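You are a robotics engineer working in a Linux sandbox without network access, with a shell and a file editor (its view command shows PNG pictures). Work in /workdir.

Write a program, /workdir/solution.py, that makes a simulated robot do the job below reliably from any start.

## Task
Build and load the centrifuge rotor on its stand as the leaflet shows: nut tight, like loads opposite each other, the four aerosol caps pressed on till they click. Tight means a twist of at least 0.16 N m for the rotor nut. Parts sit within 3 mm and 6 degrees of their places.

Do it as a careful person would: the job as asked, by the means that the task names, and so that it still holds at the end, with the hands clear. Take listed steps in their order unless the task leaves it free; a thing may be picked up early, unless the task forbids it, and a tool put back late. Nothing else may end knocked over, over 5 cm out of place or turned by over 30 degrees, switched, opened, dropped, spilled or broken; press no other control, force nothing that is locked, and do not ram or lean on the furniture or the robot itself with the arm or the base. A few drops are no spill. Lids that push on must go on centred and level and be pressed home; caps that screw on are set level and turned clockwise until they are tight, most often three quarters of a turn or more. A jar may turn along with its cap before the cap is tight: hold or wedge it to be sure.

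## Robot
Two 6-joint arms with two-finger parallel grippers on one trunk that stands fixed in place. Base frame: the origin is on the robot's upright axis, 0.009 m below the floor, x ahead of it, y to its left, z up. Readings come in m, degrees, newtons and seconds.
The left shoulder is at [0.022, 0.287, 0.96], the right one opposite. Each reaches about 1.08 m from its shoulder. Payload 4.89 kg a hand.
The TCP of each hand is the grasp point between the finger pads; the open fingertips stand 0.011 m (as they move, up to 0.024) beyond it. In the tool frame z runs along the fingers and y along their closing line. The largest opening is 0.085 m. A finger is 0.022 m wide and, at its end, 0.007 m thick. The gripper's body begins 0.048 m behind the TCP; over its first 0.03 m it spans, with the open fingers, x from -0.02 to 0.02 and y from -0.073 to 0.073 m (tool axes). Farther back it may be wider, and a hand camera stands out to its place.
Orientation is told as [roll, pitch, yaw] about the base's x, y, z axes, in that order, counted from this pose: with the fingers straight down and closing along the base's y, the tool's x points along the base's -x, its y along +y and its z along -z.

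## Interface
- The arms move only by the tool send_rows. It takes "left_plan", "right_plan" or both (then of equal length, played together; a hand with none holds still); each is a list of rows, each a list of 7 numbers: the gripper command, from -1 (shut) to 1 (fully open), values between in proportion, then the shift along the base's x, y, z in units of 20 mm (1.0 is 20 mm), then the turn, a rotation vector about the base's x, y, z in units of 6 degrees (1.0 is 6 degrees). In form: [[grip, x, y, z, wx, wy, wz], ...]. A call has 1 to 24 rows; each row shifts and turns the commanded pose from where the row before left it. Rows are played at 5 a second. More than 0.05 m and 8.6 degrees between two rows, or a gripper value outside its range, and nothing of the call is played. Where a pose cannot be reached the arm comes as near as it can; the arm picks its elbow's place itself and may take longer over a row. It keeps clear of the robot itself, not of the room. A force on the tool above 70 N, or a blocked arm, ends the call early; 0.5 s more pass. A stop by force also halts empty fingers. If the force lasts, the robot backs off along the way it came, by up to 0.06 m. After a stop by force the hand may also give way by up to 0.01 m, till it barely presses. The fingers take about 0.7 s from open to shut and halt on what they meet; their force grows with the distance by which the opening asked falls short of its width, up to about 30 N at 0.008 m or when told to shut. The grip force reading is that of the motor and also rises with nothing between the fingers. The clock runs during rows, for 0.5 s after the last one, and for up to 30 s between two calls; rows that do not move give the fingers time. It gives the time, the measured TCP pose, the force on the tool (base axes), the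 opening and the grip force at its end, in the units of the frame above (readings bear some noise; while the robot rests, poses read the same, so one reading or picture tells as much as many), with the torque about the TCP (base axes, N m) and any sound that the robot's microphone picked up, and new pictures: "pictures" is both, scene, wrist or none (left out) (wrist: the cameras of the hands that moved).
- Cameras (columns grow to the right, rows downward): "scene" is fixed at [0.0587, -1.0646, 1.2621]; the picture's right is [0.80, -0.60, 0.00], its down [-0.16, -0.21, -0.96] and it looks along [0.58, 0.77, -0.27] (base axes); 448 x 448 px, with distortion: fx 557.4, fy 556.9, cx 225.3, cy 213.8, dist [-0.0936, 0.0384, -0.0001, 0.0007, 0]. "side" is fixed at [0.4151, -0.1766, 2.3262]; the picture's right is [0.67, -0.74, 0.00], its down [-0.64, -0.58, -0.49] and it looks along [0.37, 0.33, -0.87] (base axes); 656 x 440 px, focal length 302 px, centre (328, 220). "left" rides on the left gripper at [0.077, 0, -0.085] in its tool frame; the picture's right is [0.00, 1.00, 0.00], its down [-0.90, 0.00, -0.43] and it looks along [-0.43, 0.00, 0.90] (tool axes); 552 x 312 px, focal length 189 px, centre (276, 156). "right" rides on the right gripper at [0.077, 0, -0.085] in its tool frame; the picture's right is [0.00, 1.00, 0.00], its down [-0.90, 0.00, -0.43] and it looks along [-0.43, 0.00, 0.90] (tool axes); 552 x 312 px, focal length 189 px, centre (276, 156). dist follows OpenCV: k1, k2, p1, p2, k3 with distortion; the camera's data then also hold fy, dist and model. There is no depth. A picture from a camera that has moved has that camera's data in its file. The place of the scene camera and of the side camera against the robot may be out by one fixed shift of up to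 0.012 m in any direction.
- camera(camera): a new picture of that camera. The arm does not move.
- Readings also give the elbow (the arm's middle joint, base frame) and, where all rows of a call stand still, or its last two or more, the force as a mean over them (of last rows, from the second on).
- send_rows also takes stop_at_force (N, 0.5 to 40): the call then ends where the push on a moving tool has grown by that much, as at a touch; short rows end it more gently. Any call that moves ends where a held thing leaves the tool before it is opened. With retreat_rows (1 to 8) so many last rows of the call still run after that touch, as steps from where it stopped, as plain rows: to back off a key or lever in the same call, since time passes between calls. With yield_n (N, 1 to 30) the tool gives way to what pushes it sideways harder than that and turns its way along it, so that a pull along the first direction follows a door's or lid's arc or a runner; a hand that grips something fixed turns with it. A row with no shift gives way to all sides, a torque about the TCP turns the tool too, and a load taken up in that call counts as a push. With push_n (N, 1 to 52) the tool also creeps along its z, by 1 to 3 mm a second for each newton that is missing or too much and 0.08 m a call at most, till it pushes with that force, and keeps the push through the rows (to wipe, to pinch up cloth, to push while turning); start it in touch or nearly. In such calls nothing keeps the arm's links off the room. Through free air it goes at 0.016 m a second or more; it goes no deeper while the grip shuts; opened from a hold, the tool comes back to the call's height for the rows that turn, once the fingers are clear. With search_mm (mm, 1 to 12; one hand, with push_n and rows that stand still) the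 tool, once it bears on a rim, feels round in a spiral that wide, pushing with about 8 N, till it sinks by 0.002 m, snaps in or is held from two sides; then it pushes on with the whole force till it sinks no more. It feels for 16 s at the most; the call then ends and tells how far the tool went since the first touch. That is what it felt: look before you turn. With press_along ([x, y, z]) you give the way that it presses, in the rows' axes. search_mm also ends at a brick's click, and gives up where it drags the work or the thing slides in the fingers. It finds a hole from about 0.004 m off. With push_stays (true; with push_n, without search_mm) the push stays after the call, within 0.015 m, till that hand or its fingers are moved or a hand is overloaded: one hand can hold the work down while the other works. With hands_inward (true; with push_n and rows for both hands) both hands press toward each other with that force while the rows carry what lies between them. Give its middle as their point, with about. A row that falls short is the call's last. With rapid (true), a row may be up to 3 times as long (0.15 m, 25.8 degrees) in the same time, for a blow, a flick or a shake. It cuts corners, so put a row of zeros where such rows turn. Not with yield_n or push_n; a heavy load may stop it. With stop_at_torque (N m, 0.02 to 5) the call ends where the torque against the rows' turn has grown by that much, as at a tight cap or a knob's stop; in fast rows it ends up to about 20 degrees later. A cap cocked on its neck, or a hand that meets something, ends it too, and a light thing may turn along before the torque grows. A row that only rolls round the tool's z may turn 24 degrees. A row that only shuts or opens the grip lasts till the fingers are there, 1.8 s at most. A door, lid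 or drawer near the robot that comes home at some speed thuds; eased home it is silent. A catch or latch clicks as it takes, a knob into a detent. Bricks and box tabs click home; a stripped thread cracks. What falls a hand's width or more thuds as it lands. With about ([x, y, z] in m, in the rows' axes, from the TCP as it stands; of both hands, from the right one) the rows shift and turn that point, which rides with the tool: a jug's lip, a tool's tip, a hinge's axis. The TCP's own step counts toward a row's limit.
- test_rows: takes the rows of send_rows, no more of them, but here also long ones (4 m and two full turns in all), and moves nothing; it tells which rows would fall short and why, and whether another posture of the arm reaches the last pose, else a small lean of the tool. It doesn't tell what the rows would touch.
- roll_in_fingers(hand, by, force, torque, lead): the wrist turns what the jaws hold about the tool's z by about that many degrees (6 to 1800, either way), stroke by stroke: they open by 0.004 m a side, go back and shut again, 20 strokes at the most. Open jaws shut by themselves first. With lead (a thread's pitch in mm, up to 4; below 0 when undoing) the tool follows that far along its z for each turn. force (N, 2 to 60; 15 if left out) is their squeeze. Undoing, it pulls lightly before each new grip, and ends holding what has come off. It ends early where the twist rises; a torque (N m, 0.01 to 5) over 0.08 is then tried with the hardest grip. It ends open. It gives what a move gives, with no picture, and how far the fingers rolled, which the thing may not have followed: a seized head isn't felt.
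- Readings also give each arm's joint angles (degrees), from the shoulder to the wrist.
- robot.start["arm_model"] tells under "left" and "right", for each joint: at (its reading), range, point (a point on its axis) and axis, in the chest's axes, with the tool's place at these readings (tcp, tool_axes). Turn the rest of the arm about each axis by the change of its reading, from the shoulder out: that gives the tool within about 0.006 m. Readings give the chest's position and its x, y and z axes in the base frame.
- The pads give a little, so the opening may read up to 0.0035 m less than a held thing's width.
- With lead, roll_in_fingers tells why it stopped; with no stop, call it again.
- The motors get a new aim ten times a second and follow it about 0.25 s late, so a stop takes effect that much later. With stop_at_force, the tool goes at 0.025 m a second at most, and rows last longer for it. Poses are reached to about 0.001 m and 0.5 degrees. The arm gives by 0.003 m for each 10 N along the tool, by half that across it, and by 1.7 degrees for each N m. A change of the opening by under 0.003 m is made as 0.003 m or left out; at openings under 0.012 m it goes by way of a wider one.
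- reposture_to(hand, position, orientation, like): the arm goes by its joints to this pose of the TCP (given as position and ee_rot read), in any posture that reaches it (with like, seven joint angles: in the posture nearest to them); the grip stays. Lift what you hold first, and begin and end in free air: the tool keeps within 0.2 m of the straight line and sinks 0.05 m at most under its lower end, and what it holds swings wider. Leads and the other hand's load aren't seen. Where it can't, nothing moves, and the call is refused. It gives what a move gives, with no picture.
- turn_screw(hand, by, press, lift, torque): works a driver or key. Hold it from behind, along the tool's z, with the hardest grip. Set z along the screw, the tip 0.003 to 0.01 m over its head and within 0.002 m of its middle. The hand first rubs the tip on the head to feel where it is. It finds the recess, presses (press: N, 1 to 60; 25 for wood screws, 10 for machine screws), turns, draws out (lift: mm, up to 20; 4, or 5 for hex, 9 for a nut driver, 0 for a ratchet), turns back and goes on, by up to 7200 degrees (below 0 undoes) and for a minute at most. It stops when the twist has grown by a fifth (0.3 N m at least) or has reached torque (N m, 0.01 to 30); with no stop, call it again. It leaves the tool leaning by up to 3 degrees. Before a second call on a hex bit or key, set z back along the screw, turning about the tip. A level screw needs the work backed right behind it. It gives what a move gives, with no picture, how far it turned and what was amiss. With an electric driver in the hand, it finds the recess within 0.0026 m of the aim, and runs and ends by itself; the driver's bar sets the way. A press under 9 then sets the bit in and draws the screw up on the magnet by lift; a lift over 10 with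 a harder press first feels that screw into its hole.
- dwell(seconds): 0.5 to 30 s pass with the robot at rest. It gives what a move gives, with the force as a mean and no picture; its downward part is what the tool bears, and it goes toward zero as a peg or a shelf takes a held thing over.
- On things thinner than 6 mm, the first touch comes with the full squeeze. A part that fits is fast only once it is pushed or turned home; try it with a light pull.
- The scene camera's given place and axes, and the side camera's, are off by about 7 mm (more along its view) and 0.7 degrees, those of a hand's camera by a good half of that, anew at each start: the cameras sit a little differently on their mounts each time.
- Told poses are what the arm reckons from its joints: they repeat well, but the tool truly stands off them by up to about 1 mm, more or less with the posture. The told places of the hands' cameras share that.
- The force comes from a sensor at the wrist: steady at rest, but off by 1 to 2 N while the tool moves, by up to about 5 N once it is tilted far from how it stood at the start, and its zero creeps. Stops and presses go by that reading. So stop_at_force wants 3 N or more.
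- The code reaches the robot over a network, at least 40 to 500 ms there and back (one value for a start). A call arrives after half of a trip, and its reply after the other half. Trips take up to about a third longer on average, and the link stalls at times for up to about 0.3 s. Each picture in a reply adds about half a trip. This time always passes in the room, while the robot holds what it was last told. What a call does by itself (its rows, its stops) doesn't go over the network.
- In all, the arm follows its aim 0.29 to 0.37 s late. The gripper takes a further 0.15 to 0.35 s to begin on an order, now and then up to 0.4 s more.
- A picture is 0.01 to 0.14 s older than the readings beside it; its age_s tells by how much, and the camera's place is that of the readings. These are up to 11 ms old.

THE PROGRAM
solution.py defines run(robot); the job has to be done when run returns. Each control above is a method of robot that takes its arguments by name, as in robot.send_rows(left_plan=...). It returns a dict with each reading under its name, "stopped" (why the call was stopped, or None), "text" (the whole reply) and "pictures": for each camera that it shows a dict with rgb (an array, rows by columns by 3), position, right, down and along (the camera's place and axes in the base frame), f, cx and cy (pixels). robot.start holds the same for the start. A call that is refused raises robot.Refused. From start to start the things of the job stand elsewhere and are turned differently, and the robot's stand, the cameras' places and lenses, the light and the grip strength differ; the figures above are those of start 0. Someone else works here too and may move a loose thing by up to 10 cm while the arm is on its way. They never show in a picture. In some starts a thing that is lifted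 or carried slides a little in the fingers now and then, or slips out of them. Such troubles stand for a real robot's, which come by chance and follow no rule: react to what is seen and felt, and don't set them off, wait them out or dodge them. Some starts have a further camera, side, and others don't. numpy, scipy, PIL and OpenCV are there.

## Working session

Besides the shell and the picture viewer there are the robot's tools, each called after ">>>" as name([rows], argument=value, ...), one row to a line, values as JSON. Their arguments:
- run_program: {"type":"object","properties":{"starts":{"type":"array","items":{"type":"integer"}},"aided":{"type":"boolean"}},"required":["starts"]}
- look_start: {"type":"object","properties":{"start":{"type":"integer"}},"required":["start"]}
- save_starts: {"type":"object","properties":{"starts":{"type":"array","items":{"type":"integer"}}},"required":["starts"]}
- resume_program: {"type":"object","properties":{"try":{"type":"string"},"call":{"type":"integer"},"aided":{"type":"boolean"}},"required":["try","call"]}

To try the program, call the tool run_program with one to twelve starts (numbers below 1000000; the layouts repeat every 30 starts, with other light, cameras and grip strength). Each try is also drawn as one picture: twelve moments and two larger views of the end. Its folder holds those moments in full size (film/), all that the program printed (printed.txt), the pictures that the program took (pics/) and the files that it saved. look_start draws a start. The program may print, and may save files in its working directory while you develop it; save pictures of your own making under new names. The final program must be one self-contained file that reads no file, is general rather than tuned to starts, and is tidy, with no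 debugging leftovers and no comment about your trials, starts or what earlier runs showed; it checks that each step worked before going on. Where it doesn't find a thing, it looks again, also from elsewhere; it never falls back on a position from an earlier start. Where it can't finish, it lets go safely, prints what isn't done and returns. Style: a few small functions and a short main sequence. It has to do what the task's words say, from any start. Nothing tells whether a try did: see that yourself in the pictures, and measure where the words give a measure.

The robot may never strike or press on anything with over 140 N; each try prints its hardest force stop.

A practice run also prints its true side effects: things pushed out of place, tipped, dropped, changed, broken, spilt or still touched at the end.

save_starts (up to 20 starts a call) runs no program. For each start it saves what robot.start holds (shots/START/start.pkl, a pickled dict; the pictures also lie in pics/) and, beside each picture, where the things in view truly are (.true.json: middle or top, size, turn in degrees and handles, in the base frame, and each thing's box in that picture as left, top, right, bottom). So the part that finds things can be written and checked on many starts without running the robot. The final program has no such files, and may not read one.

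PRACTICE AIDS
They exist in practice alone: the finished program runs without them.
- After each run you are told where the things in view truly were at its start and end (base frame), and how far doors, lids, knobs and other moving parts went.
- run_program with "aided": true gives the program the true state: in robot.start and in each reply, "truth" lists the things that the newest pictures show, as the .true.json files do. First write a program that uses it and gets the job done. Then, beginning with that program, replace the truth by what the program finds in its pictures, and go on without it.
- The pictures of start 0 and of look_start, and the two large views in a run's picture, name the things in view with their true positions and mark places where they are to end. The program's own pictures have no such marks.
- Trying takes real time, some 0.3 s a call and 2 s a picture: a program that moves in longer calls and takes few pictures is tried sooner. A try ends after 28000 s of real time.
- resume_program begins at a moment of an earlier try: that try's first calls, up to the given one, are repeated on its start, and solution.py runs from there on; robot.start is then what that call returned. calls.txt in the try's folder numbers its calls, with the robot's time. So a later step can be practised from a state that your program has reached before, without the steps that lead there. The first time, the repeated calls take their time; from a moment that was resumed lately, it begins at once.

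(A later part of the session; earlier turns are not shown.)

>>> run_program(starts=[108,110,111,112,113,114,115,116,117,118,119,120], aided=false)

```text
start 108: the program ran to its end; ended at 1090 s after 440 calls; force stops 0; side effects: none; picture: runs/025_start108/film.png
truly, at the start (base frame, m): rotor stand middle [0.832, 0.133, 0.786], turned -159.0 degrees; rotor cross middle [0.872, -0.121, 0.754], turned -89.0 degrees; rotor bucket middle [0.84, 0.373, 0.768], turned -158.0 degrees; yellow tube adapter middle [0.628, 0.231, 0.773], turned -19.0 degrees; short yellow sample tube middle [0.682, -0.053, 0.777], turned -87.0 degrees; short yellow sample tube middle [0.684, -0.091, 0.777], turned -87.0 degrees; rotor bucket middle [0.979, 0.494, 0.768], turned -175.0 degrees; red tube adapter middle [0.92, 0.326, 0.773], turned -73.0 degrees; long red sample tube middle [0.686, -0.129, 0.79], turned -87.0 degrees; rotor bucket middle [0.829, 0.472, 0.768], turned -104.0 degrees; yellow tube adapter middle [0.955, 0.409, 0.773], turned 114.0 degrees; short yellow sample tube middle [0.688, -0.167, 0.777], turned -87.0 degrees; short yellow sample tube middle [0.69, -0.205, 0.777], turned -87.0 degrees; rotor bucket middle [0.854, 0.556, 0.768], turned 178.0 degrees; red tube adapter middle [0.601, 0.515, 0.773], turned -73.0 degrees; long red sample tube middle [0.692, -0.242, 0.79], turned -87.0 degrees
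truly, at the end (base frame, m): rotor stand middle [0.832, 0.133, 0.786], turned -159.0 degrees; rotor cross middle [0.833, 0.133, 0.804], turned -69.0 degrees; rotor bucket middle [0.899, 0.16, 0.782], turned -159.0 degrees; yellow tube adapter middle [0.858, 0.066, 0.791], turned -69.0 degrees; short yellow sample tube middle [0.869, 0.069, 0.823], turned -39.0 degrees; short yellow sample tube middle [0.848, 0.06, 0.823], turned -36.0 degrees; rotor bucket middle [0.765, 0.107, 0.782], turned -159.0 degrees; red tube adapter middle [0.766, 0.107, 0.791], turned -159.0 degrees; long red sample tube middle [0.899, 0.16, 0.817], turned -37.0 degrees; rotor bucket middle [0.858, 0.066, 0.782], turned -69.0 degrees; yellow tube adapter middle [0.807, 0.2, 0.791], turned 111.0 degrees; short yellow sample tube middle [0.817, 0.205, 0.823], turned -37.0 degrees; short yellow sample tube middle [0.795, 0.197, 0.823], turned -38.0 degrees; rotor bucket middle [0.807, 0.2, 0.782], turned 111.0 degrees; red tube adapter middle [0.899, 0.159, 0.791], turned -159.0 degrees; long red sample tube middle [0.766, 0.108, 0.817], turned -75.0 degrees
Done.

start 110: the program ran to its end; ended at 1164 s after 467 calls; force stops 0; side effects: none; picture: runs/025_start110/film.png
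truly, at the start (base frame, m): rotor stand middle [0.887, -0.088, 0.8], turned -4.0 degrees; rotor cross middle [0.897, -0.345, 0.768], turned -5.0 degrees; rotor bucket middle [0.827, 0.197, 0.782], turned -1.0 degrees; yellow tube adapter middle [0.973, 0.086, 0.787], turned 171.0 degrees; short yellow sample tube middle [0.734, -0.218, 0.791], turned -86.0 degrees; short yellow sample tube middle [0.737, -0.256, 0.791], turned -86.0 degrees; rotor bucket middle [0.799, 0.278, 0.782], turned -76.0 degrees; red tube adapter middle [0.688, 0.086, 0.787], turned 49.0 degrees; long red sample tube middle [0.74, -0.294, 0.804], turned -86.0 degrees; rotor bucket middle [0.779, 0.073, 0.782], turned 111.0 degrees; yellow tube adapter middle [1.049, 0.408, 0.787], turned -65.0 degrees; short yellow sample tube middle [0.743, -0.332, 0.791], turned -86.0 degrees; short yellow sample tube middle [0.745, -0.37, 0.791], turned -86.0 degrees; rotor bucket middle [0.899, 0.302, 0.782], turned 145.0 degrees; red tube adapter middle [0.88, 0.116, 0.787], turned -173.0 degrees; long red sample tube middle [0.748, -0.408, 0.804], turned -86.0 degrees
truly, at the end (base frame, m): rotor stand middle [0.886, -0.088, 0.8], turned -4.0 degrees; rotor cross middle [0.887, -0.087, 0.818], turned -4.0 degrees; rotor bucket middle [0.958, -0.092, 0.796], turned -4.0 degrees; yellow tube adapter middle [0.881, -0.159, 0.805], turned 87.0 degrees; short yellow sample tube middle [0.892, -0.159, 0.837], turned -73.0 degrees; short yellow sample tube middle [0.88, -0.015, 0.837], turned -152.0 degrees; rotor bucket middle [0.892, -0.017, 0.796], turned -94.0 degrees; red tube adapter middle [0.958, -0.092, 0.805], turned -4.0 degrees; long red sample tube middle [0.958, -0.093, 0.831],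 turned -76.0 degrees; rotor bucket middle [0.882, -0.16, 0.796], turned 87.0 degrees; yellow tube adapter middle [0.892, -0.017, 0.805], turned -94.0 degrees; short yellow sample tube middle [0.903, -0.017, 0.837], turned -16.0 degrees; short yellow sample tube middle [0.87, -0.157, 0.837], turned -2.0 degrees; rotor bucket middle [0.814, -0.083, 0.796], turned 176.0 degrees; red tube adapter middle [0.815, -0.083, 0.805], turned 176.0 degrees; long red sample tube middle [0.816, -0.084, 0.831], turned -61.0 degrees
Done.

start 111: the program ran to its end; ended at 1038 s after 483 calls; force stops 0; side effects: none; picture: runs/025_start111/film.png
truly, at the start (base frame, m): rotor stand middle [0.901, 0.096, 0.796], turned -88.0 degrees; rotor cross middle [0.945, -0.168, 0.764], turned -158.0 degrees; rotor bucket middle [0.719, 0.126, 0.778], turned -151.0 degrees; yellow tube adapter middle [0.68, 0.371, 0.783], turned 62.0 degrees; short yellow sample tube middle [0.756, -0.077, 0.787], turned -87.0 degrees; short yellow sample tube middle [0.757, -0.115, 0.787], turned -87.0 degrees; rotor bucket middle [0.954, 0.277, 0.778], turned -26.0 degrees; red tube adapter middle [0.667, 0.217, 0.783], turned -127.0 degrees; long red sample tube middle [0.759, -0.153, 0.8], turned -87.0 degrees; rotor bucket middle [0.927, 0.385, 0.778], turned -95.0 degrees; yellow tube adapter middle [1.046, 0.31, 0.783], turned -12.0 degrees; short yellow sample tube middle [0.761, -0.191, 0.787], turned -87.0 degrees; short yellow sample tube middle [0.763, -0.229, 0.787], turned -87.0 degrees; rotor bucket middle [0.981, 0.485, 0.778], turned -43.0 degrees; red tube adapter middle [0.832, 0.521, 0.783], turned -14.0 degrees; long red sample tube middle [0.765,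 -0.267, 0.8], turned -87.0 degrees
truly, at the end (base frame, m): rotor stand middle [0.901, 0.096, 0.796], turned -88.0 degrees; rotor cross middle [0.901, 0.096, 0.814], turned -177.0 degrees; rotor bucket middle [0.897, 0.168, 0.792], turned -87.0 degrees; yellow tube adapter middle [0.905, 0.024, 0.802], turned 94.0 degrees; short yellow sample tube middle [0.916, 0.025, 0.833], turned -39.0 degrees; short yellow sample tube middle [0.894, 0.022, 0.833], turned -52.0 degrees; rotor bucket middle [0.973, 0.1, 0.792], turned 3.0 degrees; red tube adapter middle [0.829, 0.09, 0.802], turned -176.0 degrees; long red sample tube middle [0.971, 0.101, 0.828], turned -55.0 degrees; rotor bucket middle [0.906, 0.024, 0.792], turned -86.0 degrees; yellow tube adapter middle [0.897, 0.168, 0.802], turned -87.0 degrees; short yellow sample tube middle [0.908, 0.168, 0.833], turned -41.0 degrees; short yellow sample tube middle [0.885, 0.166, 0.833], turned -29.0 degrees; rotor bucket middle [0.829, 0.09, 0.792], turned -176.0 degrees; red tube adapter middle [0.972, 0.1, 0.802], turned 3.0 degrees; long red sample tube middle [0.83, 0.09, 0.828], turned -49.0 degrees
Done.

start 112: the program ran to its end; ended at 1022 s after 499 calls; force stops 0; side effects: none; picture: runs/025_start112/film.png
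truly, at the start (base frame, m): rotor stand middle [0.856, 0.113, 0.791], turned -81.0 degrees; rotor cross middle [0.908, -0.149, 0.759], turned 180.0 degrees; rotor bucket middle [0.918, 0.28, 0.773], turned -86.0 degrees; yellow tube adapter middle [0.684, 0.208, 0.778], turned -173.0 degrees; short yellow sample tube middle [0.732, -0.108, 0.782], turned -84.0 degrees; short yellow sample tube middle [0.737, -0.146, 0.782], turned -84.0 degrees; rotor bucket middle [0.911, 0.357, 0.773], turned 9.0 degrees; red tube adapter middle [0.673, 0.483, 0.778], turned -175.0 degrees; long red sample tube middle [0.741, -0.184, 0.795], turned -84.0 degrees; rotor bucket middle [0.738, 0.408, 0.773], turned -132.0 degrees; yellow tube adapter middle [0.635, 0.315, 0.778], turned 115.0 degrees; short yellow sample tube middle [0.745, -0.221, 0.782], turned -84.0 degrees; short yellow sample tube middle [0.749, -0.259, 0.782], turned -84.0 degrees; rotor bucket middle [0.951, 0.502, 0.773], turned -125.0 degrees; red tube adapter middle [0.828, 0.386, 0.778], turned -92.0 degrees; long red sample tube middle [0.754, -0.297, 0.795], turned -84.0 degrees
truly, at the end (base frame, m): rotor stand middle [0.856, 0.113, 0.791], turned -81.0 degrees; rotor cross middle [0.856, 0.112, 0.809], turned -171.0 degrees; rotor bucket middle [0.867, 0.04, 0.787], turned -81.0 degrees; yellow tube adapter middle [0.845, 0.184, 0.796], turned 98.0 degrees; short yellow sample tube middle [0.878, 0.043, 0.828], turned -44.0 degrees; short yellow sample tube middle [0.855, 0.039, 0.828], turned -43.0 degrees; rotor bucket middle [0.784, 0.102, 0.787], turned 9.0 degrees; red tube adapter middle [0.927, 0.122, 0.796], turned -171.0 degrees; long red sample tube middle [0.927, 0.122, 0.822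], turned -58.0 degrees; rotor bucket middle [0.927, 0.122, 0.787], turned -171.0 degrees; yellow tube adapter middle [0.867, 0.04, 0.796], turned 98.0 degrees; short yellow sample tube middle [0.856, 0.184, 0.828], turned -45.0 degrees; short yellow sample tube middle [0.834, 0.181, 0.828], turned -16.0 degrees; rotor bucket middle [0.845, 0.184, 0.787], turned -82.0 degrees; red tube adapter middle [0.785, 0.102, 0.796], turned -172.0 degrees; long red sample tube middle [0.786, 0.102, 0.822], turned -54.0 degrees
Done.

start 113: the program ran to its end; ended at 934 s after 468 calls; force stops 0; side effects: none; picture: runs/025_start113/film.png
truly, at the start (base frame, m): rotor stand middle [0.86, -0.137, 0.788], turned -96.0 degrees; rotor cross middle [0.873, -0.384, 0.756], turned 103.0 degrees; rotor bucket middle [0.923, 0.015, 0.77], turned -115.0 degrees; yellow tube adapter middle [1.024, 0.028, 0.774], turned 51.0 degrees; short yellow sample tube middle [0.705, -0.316, 0.779], turned -96.0 degrees; short yellow sample tube middle [0.701, -0.354, 0.779], turned -96.0 degrees; rotor bucket middle [0.921, 0.096, 0.77], turned -103.0 degrees; red tube adapter middle [0.71, -0.105, 0.774], turned 10.0 degrees; long red sample tube middle [0.697, -0.392, 0.791], turned -96.0 degrees; rotor bucket middle [0.836, 0.135, 0.77], turned -98.0 degrees; yellow tube adapter middle [0.828, 0.054, 0.774], turned 17.0 degrees; short yellow sample tube middle [0.693, -0.429, 0.779], turned -96.0 degrees; short yellow sample tube middle [0.689, -0.467, 0.779], turned -96.0 degrees; rotor bucket middle [0.985, 0.244, 0.77], turned -68.0 degrees; red tube adapter middle [0.77, 0.266, 0.774], turned -174.0 degrees; long red sample tube middle [0.685, -0.505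, 0.791], turned -96.0 degrees
truly, at the end (base frame, m): rotor stand middle [0.86, -0.137, 0.788], turned -96.0 degrees; rotor cross middle [0.86, -0.137, 0.805], turned 84.0 degrees; rotor bucket middle [0.851, -0.208, 0.783], turned -96.0 degrees; yellow tube adapter middle [0.851, -0.208, 0.793], turned 84.0 degrees; short yellow sample tube middle [0.856, -0.065, 0.824], turned -160.0 degrees; short yellow sample tube middle [0.862, -0.211, 0.824], turned -87.0 degrees; rotor bucket middle [0.868, -0.066, 0.783], turned -96.0 degrees; red tube adapter middle [0.931, -0.146, 0.793], turned -6.0 degrees; long red sample tube middle [0.929, -0.146, 0.819], turned -87.0 degrees; rotor bucket middle [0.932, -0.146, 0.783], turned 174.0 degrees; yellow tube adapter middle [0.868, -0.066, 0.793], turned 84.0 degrees; short yellow sample tube middle [0.878, -0.067, 0.824], turned -13.0 degrees; short yellow sample tube middle [0.839, -0.208, 0.824], turned -13.0 degrees; rotor bucket middle [0.789, -0.129, 0.783], turned 174.0 degrees; red tube adapter middle [0.788, -0.129, 0.793], turned 174.0 degrees; long red sample tube middle [0.787, -0.129, 0.819], turned -72.0 degrees
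Done.

start 114: the program ran to its end; ended at 1103 s after 503 calls; force stops 0; side effects: none; picture: runs/025_start114/film.png
truly, at the start (base frame, m): rotor stand middle [0.872, -0.143, 0.8], turned -100.0 degrees; rotor cross middle [0.882, -0.478, 0.768], turned 166.0 degrees; rotor bucket middle [0.684, -0.074, 0.782], turned 13.0 degrees; yellow tube adapter middle [0.683, 0.063, 0.787], turned -170.0 degrees; short yellow sample tube middle [0.705, -0.316, 0.791], turned -97.0 degrees; short yellow sample tube middle [0.701, -0.354, 0.791], turned -97.0 degrees; rotor bucket middle [1.04, 0.228, 0.782], turned -3.0 degrees; red tube adapter middle [0.877, 0.119, 0.787], turned 88.0 degrees; long red sample tube middle [0.696, -0.392, 0.804], turned -97.0 degrees; rotor bucket middle [0.97, 0.147, 0.782], turned -103.0 degrees; yellow tube adapter middle [0.895, 0.01, 0.787], turned 49.0 degrees; short yellow sample tube middle [0.691, -0.43, 0.791], turned -97.0 degrees; short yellow sample tube middle [0.687, -0.467, 0.791], turned -97.0 degrees; rotor bucket middle [0.974, 0.002, 0.782], turned 77.0 degrees; red tube adapter middle [0.972, 0.213, 0.787], turned 53.0 degrees; long red sample tube middle [0.682, -0.505, 0.804], turned -97.0 degrees
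truly, at the end (base frame, m): rotor stand middle [0.872, -0.143, 0.8], turned -100.0 degrees; rotor cross middle [0.872, -0.143, 0.818], turned 171.0 degrees; rotor bucket middle [0.8, -0.132, 0.796], turned -9.0 degrees; yellow tube adapter middle [0.882, -0.072, 0.806], turned 80.0 degrees; short yellow sample tube middle [0.871, -0.068, 0.837], turned -168.0 degrees; short yellow sample tube middle [0.87, -0.217, 0.837], turned -16.0 degrees; rotor bucket middle [0.86, -0.213, 0.796], turned -99.0 degrees; red tube adapter middle [0.943, -0.155, 0.806], turned 171.0 degrees; long red sample tube middle [0.802, -0.132, 0.832], turned -74.0 degrees; rotor bucket middle [0.882, -0.073, 0.796], turned -99.0 degrees; yellow tube adapter middle [0.86, -0.213, 0.806], turned 81.0 degrees; short yellow sample tube middle [0.848, -0.212, 0.837], turned -19.0 degrees; short yellow sample tube middle [0.893, -0.073, 0.837], turned -2.0 degrees; rotor bucket middle [0.942, -0.155, 0.796], turned 171.0 degrees; red tube adapter middle [0.801, -0.132, 0.806], turned -9.0 degrees; long red sample tube middle [0.944, -0.156, 0.832], turned -76.0 degrees
Done.

start 115: the program ran to its end; ended at 632 s after 292 calls; force stops 0; side effects: none; picture: runs/025_start115/film.png
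truly, at the start (base frame, m): rotor stand middle [0.834, -0.002, 0.786], turned -91.0 degrees; rotor cross middle [0.873, -0.268, 0.754], turned -25.0 degrees; rotor bucket middle [0.97, 0.152, 0.768], turned -104.0 degrees; yellow tube adapter middle [0.979, -0.033, 0.773], turned -5.0 degrees; short yellow sample tube middle [0.714, -0.2, 0.777], turned -91.0 degrees; short yellow sample tube middle [0.713, -0.238, 0.777], turned -91.0 degrees; rotor bucket middle [0.928, 0.238, 0.768], turned -90.0 degrees; red tube adapter middle [0.876, 0.157, 0.773], turned -153.0 degrees; long red sample tube middle [0.712, -0.276, 0.79], turned -91.0 degrees; rotor bucket middle [1.011, 0.338, 0.768], turned 29.0 degrees; yellow tube adapter middle [0.903, 0.3, 0.773], turned 83.0 degrees; short yellow sample tube middle [0.712, -0.314, 0.777], turned -91.0 degrees; short yellow sample tube middle [0.711, -0.352, 0.777], turned -91.0 degrees; rotor bucket middle [0.822, 0.341, 0.768], turned -5.0 degrees; red tube adapter middle [0.689, 0.208, 0.773], turned -94.0 degrees; long red sample tube middle [0.711, -0.39, 0.79], turned -91.0 degrees
truly, at the end (base frame, m): rotor stand middle [0.834, -0.002, 0.786], turned -91.0 degrees; rotor cross middle [0.834, -0.002, 0.804], turned 0.0 degrees; rotor bucket middle [0.985, 0.075, 0.763], turned -160.0 degrees; yellow tube adapter middle [0.979, -0.033, 0.773], turned -5.0 degrees; short yellow sample tube middle [0.714, -0.2, 0.777], turned -91.0 degrees; short yellow sample tube middle [0.713, -0.238, 0.777], turned -91.0 degrees; rotor bucket middle [0.833, 0.07, 0.782], turned -90.0 degrees; red tube adapter middle [0.872, 0.158, 0.773], turned -156.0 degrees; long red sample tube middle [0.712, -0.276, 0.79], turned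 -91.0 degrees; rotor bucket middle [0.833, -0.074, 0.782], turned -90.0 degrees; yellow tube adapter middle [0.903, 0.3, 0.773], turned 83.0 degrees; short yellow sample tube middle [0.712, -0.314, 0.777], turned -91.0 degrees; short yellow sample tube middle [0.711, -0.352, 0.777], turned -91.0 degrees; rotor bucket middle [0.905, -0.002, 0.782], turned 0.0 degrees; red tube adapter middle [0.689, 0.208, 0.773], turned -94.0 degrees; long red sample tube middle [0.711, -0.39, 0.79], turned -91.0 degrees
Gave up: the part is no longer between the fingers. Not done: bucket, yellow adapter, yellow adapter, red adapter, red adapter, red tube, yellow tube, yellow tube, yellow tube, yellow tube, red tube, cap, cap, cap, cap, levelling

start 116: the program ran to its end; ended at 1223 s after 517 calls; force stops 0; side effects: none; picture: runs/025_start116/film.png
truly, at the start (base frame, m): rotor stand middle [0.822, 0.069, 0.796], turned -76.0 degrees; rotor cross middle [0.885, -0.206, 0.764], turned -84.0 degrees; rotor bucket middle [0.798, 0.246, 0.778], turned -88.0 degrees; yellow tube adapter middle [0.891, 0.243, 0.782], turned -179.0 degrees; short yellow sample tube middle [0.685, -0.109, 0.787], turned -85.0 degrees; short yellow sample tube middle [0.688, -0.147, 0.787], turned -85.0 degrees; rotor bucket middle [0.86, 0.369, 0.778], turned -95.0 degrees; red tube adapter middle [0.907, 0.449, 0.782], turned 5.0 degrees; long red sample tube middle [0.691, -0.185, 0.8], turned -85.0 degrees; rotor bucket middle [0.591, 0.452, 0.778], turned -156.0 degrees; yellow tube adapter middle [0.707, 0.245, 0.782], turned 119.0 degrees; short yellow sample tube middle [0.694, -0.223, 0.787], turned -85.0 degrees; short yellow sample tube middle [0.697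, -0.261, 0.787], turned -85.0 degrees; rotor bucket middle [0.777, 0.458, 0.778], turned -86.0 degrees; red tube adapter middle [0.952, 0.36, 0.782], turned 177.0 degrees; long red sample tube middle [0.7, -0.299, 0.8], turned -85.0 degrees
truly, at the end (base frame, m): rotor stand middle [0.823, 0.069, 0.796], turned -76.0 degrees; rotor cross middle [0.823, 0.069, 0.814], turned -75.0 degrees; rotor bucket middle [0.842, 0.0, 0.792], turned -75.0 degrees; yellow tube adapter middle [0.804, 0.138, 0.801], turned 106.0 degrees; short yellow sample tube middle [0.853, 0.001, 0.833], turned -54.0 degrees; short yellow sample tube middle [0.83, -0.006, 0.833], turned -88.0 degrees; rotor bucket middle [0.754, 0.05, 0.792], turned -165.0 degrees; red tube adapter middle [0.891, 0.089, 0.801], turned 15.0 degrees; long red sample tube middle [0.891, 0.089, 0.827], turned -38.0 degrees; rotor bucket middle [0.891, 0.089, 0.792], turned -165.0 degrees; yellow tube adapter middle [0.842, -0.001, 0.801], turned 105.0 degrees; short yellow sample tube middle [0.814, 0.142, 0.833], turned -40.0 degrees; short yellow sample tube middle [0.792, 0.136, 0.833], turned -10.0 degrees; rotor bucket middle [0.804, 0.138, 0.792], turned -74.0 degrees; red tube adapter middle [0.753, 0.05, 0.801], turned -165.0 degrees; long red sample tube middle [0.753, 0.05, 0.827], turned -55.0 degrees
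Done.

start 117: the program ran to its end; ended at 990 s after 486 calls; force stops 0; side effects: none; picture: runs/025_start117/film.png
truly, at the start (base frame, m): rotor stand middle [0.848, -0.013, 0.799], turned -86.0 degrees; rotor cross middle [0.913, -0.302, 0.767], turned 131.0 degrees; rotor bucket middle [0.987, 0.227, 0.781], turned -166.0 degrees; yellow tube adapter middle [0.99, 0.076, 0.785], turned -78.0 degrees; short yellow sample tube middle [0.727, -0.216, 0.79], turned -86.0 degrees; short yellow sample tube middle [0.729, -0.254, 0.79], turned -86.0 degrees; rotor bucket middle [0.895, 0.185, 0.781], turned -101.0 degrees; red tube adapter middle [0.793, 0.196, 0.785], turned -39.0 degrees; long red sample tube middle [0.732, -0.292, 0.802], turned -86.0 degrees; rotor bucket middle [0.793, 0.286, 0.781], turned -9.0 degrees; yellow tube adapter middle [0.719, 0.174, 0.785], turned 175.0 degrees; short yellow sample tube middle [0.734, -0.33, 0.79], turned -86.0 degrees; short yellow sample tube middle [0.737, -0.368, 0.79], turned -86.0 degrees; rotor bucket middle [1.062, 0.374, 0.781], turned -71.0 degrees; red tube adapter middle [0.677, 0.295, 0.785], turned 115.0 degrees; long red sample tube middle [0.739, -0.406, 0.802], turned -86.0 degrees
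truly, at the end (base frame, m): rotor stand middle [0.848, -0.013, 0.799], turned -86.0 degrees; rotor cross middle [0.848, -0.013, 0.817], turned -175.0 degrees; rotor bucket middle [0.854, -0.084, 0.795], turned 95.0 degrees; yellow tube adapter middle [0.853, -0.085, 0.804], turned -85.0 degrees; short yellow sample tube middle [0.852, 0.061, 0.836], turned -52.0 degrees; short yellow sample tube middle [0.829, 0.059, 0.836], turned -81.0 degrees; rotor bucket middle [0.841, 0.058, 0.795], turned -84.0 degrees; red tube adapter middle [0.919, -0.005, 0.804], turned 5.0 degrees; long red sample tube middle [0.92, -0.005, 0.83], turned -69.0 degrees; rotor bucket middle [0.919, -0.005, 0.795], turned 5.0 degrees; yellow tube adapter middle [0.841, 0.058, 0.804], turned 96.0 degrees; short yellow sample tube middle [0.864, -0.085, 0.836], turned -6.0 degrees; short yellow sample tube middle [0.841, -0.088, 0.836], turned -5.0 degrees; rotor bucket middle [0.777, -0.02, 0.795], turned -175.0 degrees; red tube adapter middle [0.776, -0.02, 0.804], turned 6.0 degrees; long red sample tube middle [0.774, -0.02, 0.83], turned -44.0 degrees
Done.

start 118: the program ran to its end; ended at 1013 s after 452 calls; force stops 0; side effects: none; picture: runs/025_start118/film.png
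truly, at the start (base frame, m): rotor stand middle [0.828, -0.031, 0.791], turned -90.0 degrees; rotor cross middle [0.871, -0.292, 0.759], turned -138.0 degrees; rotor bucket middle [0.645, -0.008, 0.773], turned 162.0 degrees; yellow tube adapter middle [0.992, 0.088, 0.778], turned 5.0 degrees; short yellow sample tube middle [0.696, -0.196, 0.782], turned -89.0 degrees; short yellow sample tube middle [0.696, -0.234, 0.782], turned -89.0 degrees; rotor bucket middle [0.892, 0.214, 0.773], turned -91.0 degrees; red tube adapter middle [0.88, 0.125, 0.778], turned 120.0 degrees; long red sample tube middle [0.697, -0.272, 0.795], turned -89.0 degrees; rotor bucket middle [0.661, 0.287, 0.773], turned 165.0 degrees; yellow tube adapter middle [0.979, 0.313, 0.778], turned 30.0 degrees; short yellow sample tube middle [0.697, -0.31, 0.782], turned -89.0 degrees; short yellow sample tube middle [0.697, -0.348, 0.782], turned -89.0 degrees; rotor bucket middle [0.935, 0.402, 0.773], turned 28.0 degrees; red tube adapter middle [0.76, 0.265, 0.778], turned -71.0 degrees; long red sample tube middle [0.698, -0.386, 0.795], turned -89.0 degrees
truly, at the end (base frame, m): rotor stand middle [0.829, -0.031, 0.791], turned -90.0 degrees; rotor cross middle [0.828, -0.031, 0.809], turned -90.0 degrees; rotor bucket middle [0.9, -0.033, 0.787], turned 180.0 degrees; yellow tube adapter middle [0.827, -0.104, 0.797], turned -91.0 degrees; short yellow sample tube middle [0.841, 0.04, 0.828], turned -46.0 degrees; short yellow sample tube middle [0.819, 0.039, 0.828], turned -88.0 degrees; rotor bucket middle [0.829, 0.041, 0.787], turned -90.0 degrees; red tube adapter middle [0.901, -0.033, 0.797], turned 180.0 degrees; long red sample tube middle [0.901, -0.033, 0.823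], turned -73.0 degrees; rotor bucket middle [0.827, -0.103, 0.787], turned 89.0 degrees; yellow tube adapter middle [0.83, 0.04, 0.797], turned -90.0 degrees; short yellow sample tube middle [0.838, -0.105, 0.828], turned -15.0 degrees; short yellow sample tube middle [0.815, -0.104, 0.828], turned -14.0 degrees; rotor bucket middle [0.756, -0.031, 0.787], turned -1.0 degrees; red tube adapter middle [0.757, -0.031, 0.797], turned -1.0 degrees; long red sample tube middle [0.758, -0.03, 0.823], turned -60.0 degrees
Done.

start 119: the program ran to its end; ended at 3107 s after 1075 calls; force stops 0; side effects: none; picture: runs/025_start119/film.png
truly, at the start (base frame, m): rotor stand middle [0.856, 0.017, 0.801], turned -87.0 degrees; rotor cross middle [0.874, -0.293, 0.769], turned -69.0 degrees; rotor bucket middle [1.027, 0.019, 0.783], turned -176.0 degrees; yellow tube adapter middle [0.705, -0.024, 0.788], turned -104.0 degrees; short yellow sample tube middle [0.717, -0.176, 0.792], turned -89.0 degrees; short yellow sample tube middle [0.717, -0.214, 0.792], turned -89.0 degrees; rotor bucket middle [0.936, 0.177, 0.783], turned -82.0 degrees; red tube adapter middle [0.676, 0.047, 0.788], turned -152.0 degrees; long red sample tube middle [0.718, -0.252, 0.805], turned -89.0 degrees; rotor bucket middle [0.815, 0.34, 0.783], turned 179.0 degrees; yellow tube adapter middle [0.946, 0.332, 0.788], turned -38.0 degrees; short yellow sample tube middle [0.719, -0.29, 0.792], turned -89.0 degrees; short yellow sample tube middle [0.719, -0.328, 0.792], turned -89.0 degrees; rotor bucket middle [1.007, 0.407, 0.783], turned 110.0 degrees; red tube adapter middle [0.694, 0.125, 0.788], turned -26.0 degrees; long red sample tube middle [0.72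, -0.366, 0.805], turned -89.0 degrees
truly, at the end (base frame, m): rotor stand middle [0.856, 0.017, 0.801], turned -87.0 degrees; rotor cross middle [0.856, 0.017, 0.819], turned -86.0 degrees; rotor bucket middle [0.852, 0.088, 0.797], turned 94.0 degrees; yellow tube adapter middle [0.86, -0.054, 0.806], turned -87.0 degrees; short yellow sample tube middle [0.849, -0.056, 0.838], turned -99.0 degrees; short yellow sample tube middle [0.872, -0.055, 0.838], turned -130.0 degrees; rotor bucket middle [0.86, -0.054, 0.797], turned -86.0 degrees; red tube adapter middle [0.927, 0.022, 0.806], turned -176.0 degrees; long red sample tube middle [0.927, 0.022, 0.832], turned -56.0 degrees; rotor bucket middle [0.927, 0.022, 0.797], turned -176.0 degrees; yellow tube adapter middle [0.851, 0.089, 0.806], turned -86.0 degrees; short yellow sample tube middle [0.862, 0.09, 0.838], turned 5.0 degrees; short yellow sample tube middle [0.839, 0.089, 0.838], turned -25.0 degrees; rotor bucket middle [0.783, 0.013, 0.797], turned -176.0 degrees; red tube adapter middle [0.784, 0.013, 0.806], turned 4.0 degrees; long red sample tube middle [0.785, 0.013, 0.832], turned -71.0 degrees
Done.

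start 120: the program ran to its end; ended at 1100 s after 478 calls; force stops 0; side effects: none; picture: runs/025_start120/film.png
truly, at the start (base frame, m): rotor stand middle [0.849, -0.04, 0.793], turned -86.0 degrees; rotor cross middle [0.89, -0.305, 0.762], turned -100.0 degrees; rotor bucket middle [0.933, 0.159, 0.776], turned -90.0 degrees; yellow tube adapter middle [0.996, -0.015, 0.78], turned 29.0 degrees; short yellow sample tube middle [0.727, -0.243, 0.785], turned -86.0 degrees; short yellow sample tube middle [0.73, -0.281, 0.785], turned -86.0 degrees; rotor bucket middle [0.849, 0.154, 0.776], turned -155.0 degrees; red tube adapter middle [0.66, 0.097, 0.78], turned 141.0 degrees; long red sample tube middle [0.732, -0.319, 0.797], turned -86.0 degrees; rotor bucket middle [0.624, 0.341, 0.776], turned -109.0 degrees; yellow tube adapter middle [0.973, 0.318, 0.78], turned 17.0 degrees; short yellow sample tube middle [0.734, -0.357, 0.785], turned -86.0 degrees; short yellow sample tube middle [0.737, -0.395, 0.785], turned -86.0 degrees; rotor bucket middle [0.895, 0.316, 0.776], turned -173.0 degrees; red tube adapter middle [0.775, 0.131, 0.78], turned -140.0 degrees; long red sample tube middle [0.739, -0.433, 0.797], turned -86.0 degrees
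truly, at the end (base frame, m): rotor stand middle [0.849, -0.04, 0.793], turned -86.0 degrees; rotor cross middle [0.849, -0.04, 0.811], turned -88.0 degrees; rotor bucket middle [0.846, 0.032, 0.789], turned -88.0 degrees; yellow tube adapter middle [0.85, -0.111, 0.799], turned 92.0 degrees; short yellow sample tube middle [0.835, 0.029, 0.83], turned -27.0 degrees; short yellow sample tube middle [0.861, -0.11, 0.83], turned -66.0 degrees; rotor bucket middle [0.851, -0.112, 0.789], turned -88.0 degrees; red tube adapter middle [0.777, -0.043, 0.799], turned -178.0 degrees; long red sample tube middle [0.92, -0.037, 0.825], turned -72.0 degrees; rotor bucket middle [0.922, -0.036, 0.789], turned -178.0 degrees; yellow tube adapter middle [0.846, 0.032, 0.799], turned -88.0 degrees; short yellow sample tube middle [0.857, 0.03, 0.83], turned -11.0 degrees; short yellow sample tube middle [0.838, -0.11, 0.83], turned -8.0 degrees; rotor bucket middle [0.778, -0.043, 0.789], turned -178.0 degrees; red tube adapter middle [0.921, -0.036, 0.799], turned -178.0 degrees; long red sample tube middle [0.775, -0.043, 0.825], turned -51.0 degrees
Done.
```

View /workdir/runs/025_start115/film.png

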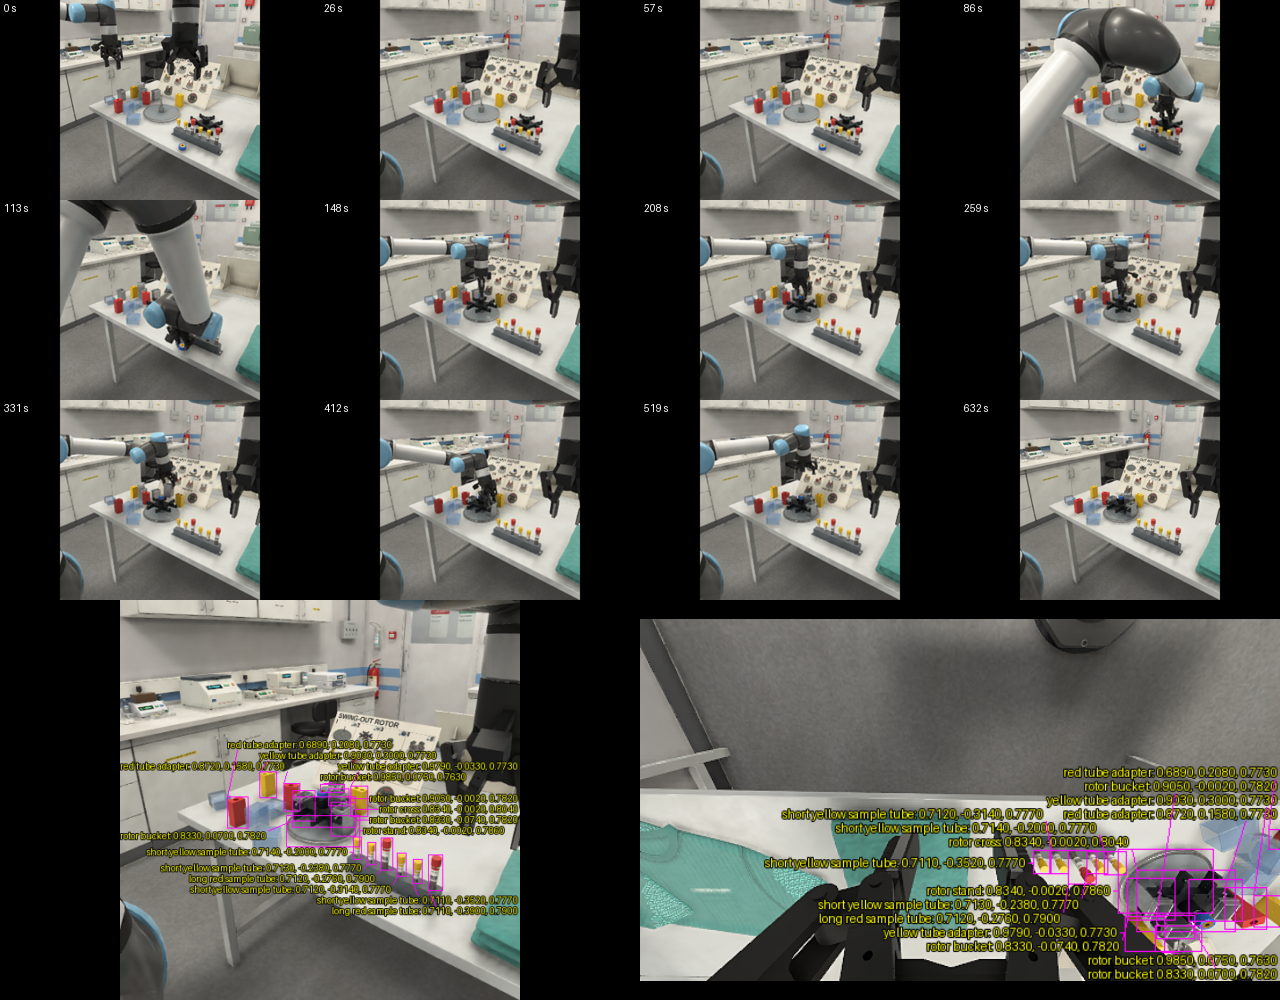

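```bash
cd /workdir/runs/025_start115 && ls; ls pics | grep png | tr '\n' ' ' | cut -c1-3000; echo; sed -n 95,150p calls.txt | cut -c1-110; cat /workdir/dev/endv.py
```

```text
calls.txt
film
film.png
pics
printed.txt
solution.py
000_left.png 000_right.png 000_scene.png 000_side.png 003_left.png 006_left.png 008_left.png 011_left.png 013_left.png 016_left.png 018_left.png 022_right.png 025_right.png 027_right.png 030_right.png 032_right.png 035_right.png 037_right.png 041_left.png 044_left.png 046_left.png 051_right.png 054_right.png 058_right.png 061_right.png 066_right.png 069_right.png 072_right.png 076_right.png 079_right.png 084_right.png 152_left.png 154_left.png 157_left.png 160_left.png 163_left.png 167_left.png 169_left.png 172_left.png 176_left.png 178_left.png 182_left.png 184_left.png 188_left.png 193_left.png 195_left.png 197_left.png 200_left.png 203_left.png 207_left.png 209_left.png 214_left.png 216_left.png 219_left.png 222_left.png 224_left.png 226_left.png 229_left.png 232_left.png 235_left.png 237_left.png 239_left.png 241_left.png 245_left.png 248_left.png 250_left.png 252_left.png 254_left.png 257_left.png 261_left.png 263_left.png 265_left.png 267_left.png 270_left.png 273_left.png 276_left.png 278_left.png 280_left.png 283_left.png 286_left.png 288_left.png 290_left.png 293_left.png 296_left.png 299_left.png 301_left.png 303_left.png 305_left.png 308_left.png 312_left.png 314_left.png 316_left.png 318_left.png 321_left.png 324_left.png 326_left.png 328_left.png 331_left.png 334_left.png 

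95 243.8 s send_rows
96 248.0 s send_rows
97 249.4 s send_rows
98 255.0 s send_rows
99 259.4 s send_rows
100 261.0 s send_rows
101 266.6 s send_rows
102 270.8 s send_rows
103 272.4 s send_rows
104 277.9 s send_rows
105 282.4 s send_rows
106 284.6 s send_rows
107 290.4 s send_rows
108 291.8 s send_rows
109 297.1 s send_rows
110 299.2 s send_rows
111 301.5 s send_rows
112 302.7 s send_rows
113 304.3 s send_rows
114 306.5 s send_rows
115 308.3 s send_rows
116 309.7 s send_rows
117 311.1 s send_rows
118 312.5 s send_rows
119 313.9 s send_rows
120 314.0 s camera
121 319.4 s send_rows
122 319.6 s camera
123 320.7 s send_rows
124 322.9 s send_rows
125 323.0 s camera
126 325.2 s send_rows
127 329.0 s send_rows
128 329.2 s camera
129 331.0 s send_rows
130 331.2 s camera
131 337.6 s send_rows
132 339.0 s send_rows
133 340.4 s send_rows
134 340.6 s camera
135 343.4 s send_rows
136 343.5 s camera
137 344.6 s send_rows
138 346.8 s send_rows
139 347.0 s camera
140 349.3 s send_rows
141 352.1 s send_rows
142 352.3 s camera
143 354.5 s send_rows
144 354.6 s camera
145 361.1 s send_rows
146 362.6 s send_rows
147 364.9 s send_rows
148 365.1 s camera
149 367.3 s send_rows
150 367.5 s camera
import sys,glob,os,cv2,numpy as np
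ims=[]
for d in sorted(glob.glob(f'/workdir/runs/{sys.argv[1]}_*'),key=lambda d:int(d.split('start')[1])):
    p=max(glob.glob(d+'/pics/*.png'),key=lambda p:int(os.path.basename(p).split('_')[0]))
    im=cv2.resize(cv2.imread(p)[0:260,146:406],None,fx=1.8,fy=1.8,interpolation=cv2.INTER_CUBIC)[::-1,::-1].copy()
    cv2.putText(im,d.split('start')[1],(5,25),0,.9,(0,255,0),2); ims.append(im)
while len(ims)%4: ims.append(0*ims[0])
cv2.imwrite('/tmp/end.png',np.vstack([np.hstack(ims[i:i+4]) for i in range(0,len(ims),4)]))
```

```bash
cd /workdir/runs/025_start115 && python3 - <<'EOF'
import cv2,numpy as np
n=[152,154,182,184,188,193,195,197,200,203,207,209]
ims=[]
for k in n:
    im=cv2.imread(f'pics/{k:03d}_left.png')[::-1,::-1].copy(); cv2.putText(im,str(k),(5,25),0,.8,(0,255,0),2); ims.append(im)
cv2.imwrite('/tmp/a.png',np.vstack([np.hstack(ims[i:i+3]) for i in range(0,12,3)]))
n=[214,216,219,222,224,226,229,232,235,237,239,241]
ims=[]
for k in n:
    im=cv2.imread(f'pics/{k:03d}_left.png')[::-1,::-1].copy(); cv2.putText(im,str(k),(5,25),0,.8,(0,255,0),2); ims.append(im)
cv2.imwrite('/tmp/b.png',np.vstack([np.hstack(ims[i:i+3]) for i in range(0,12,3)]))
EOF
```

```text
(no output)
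```

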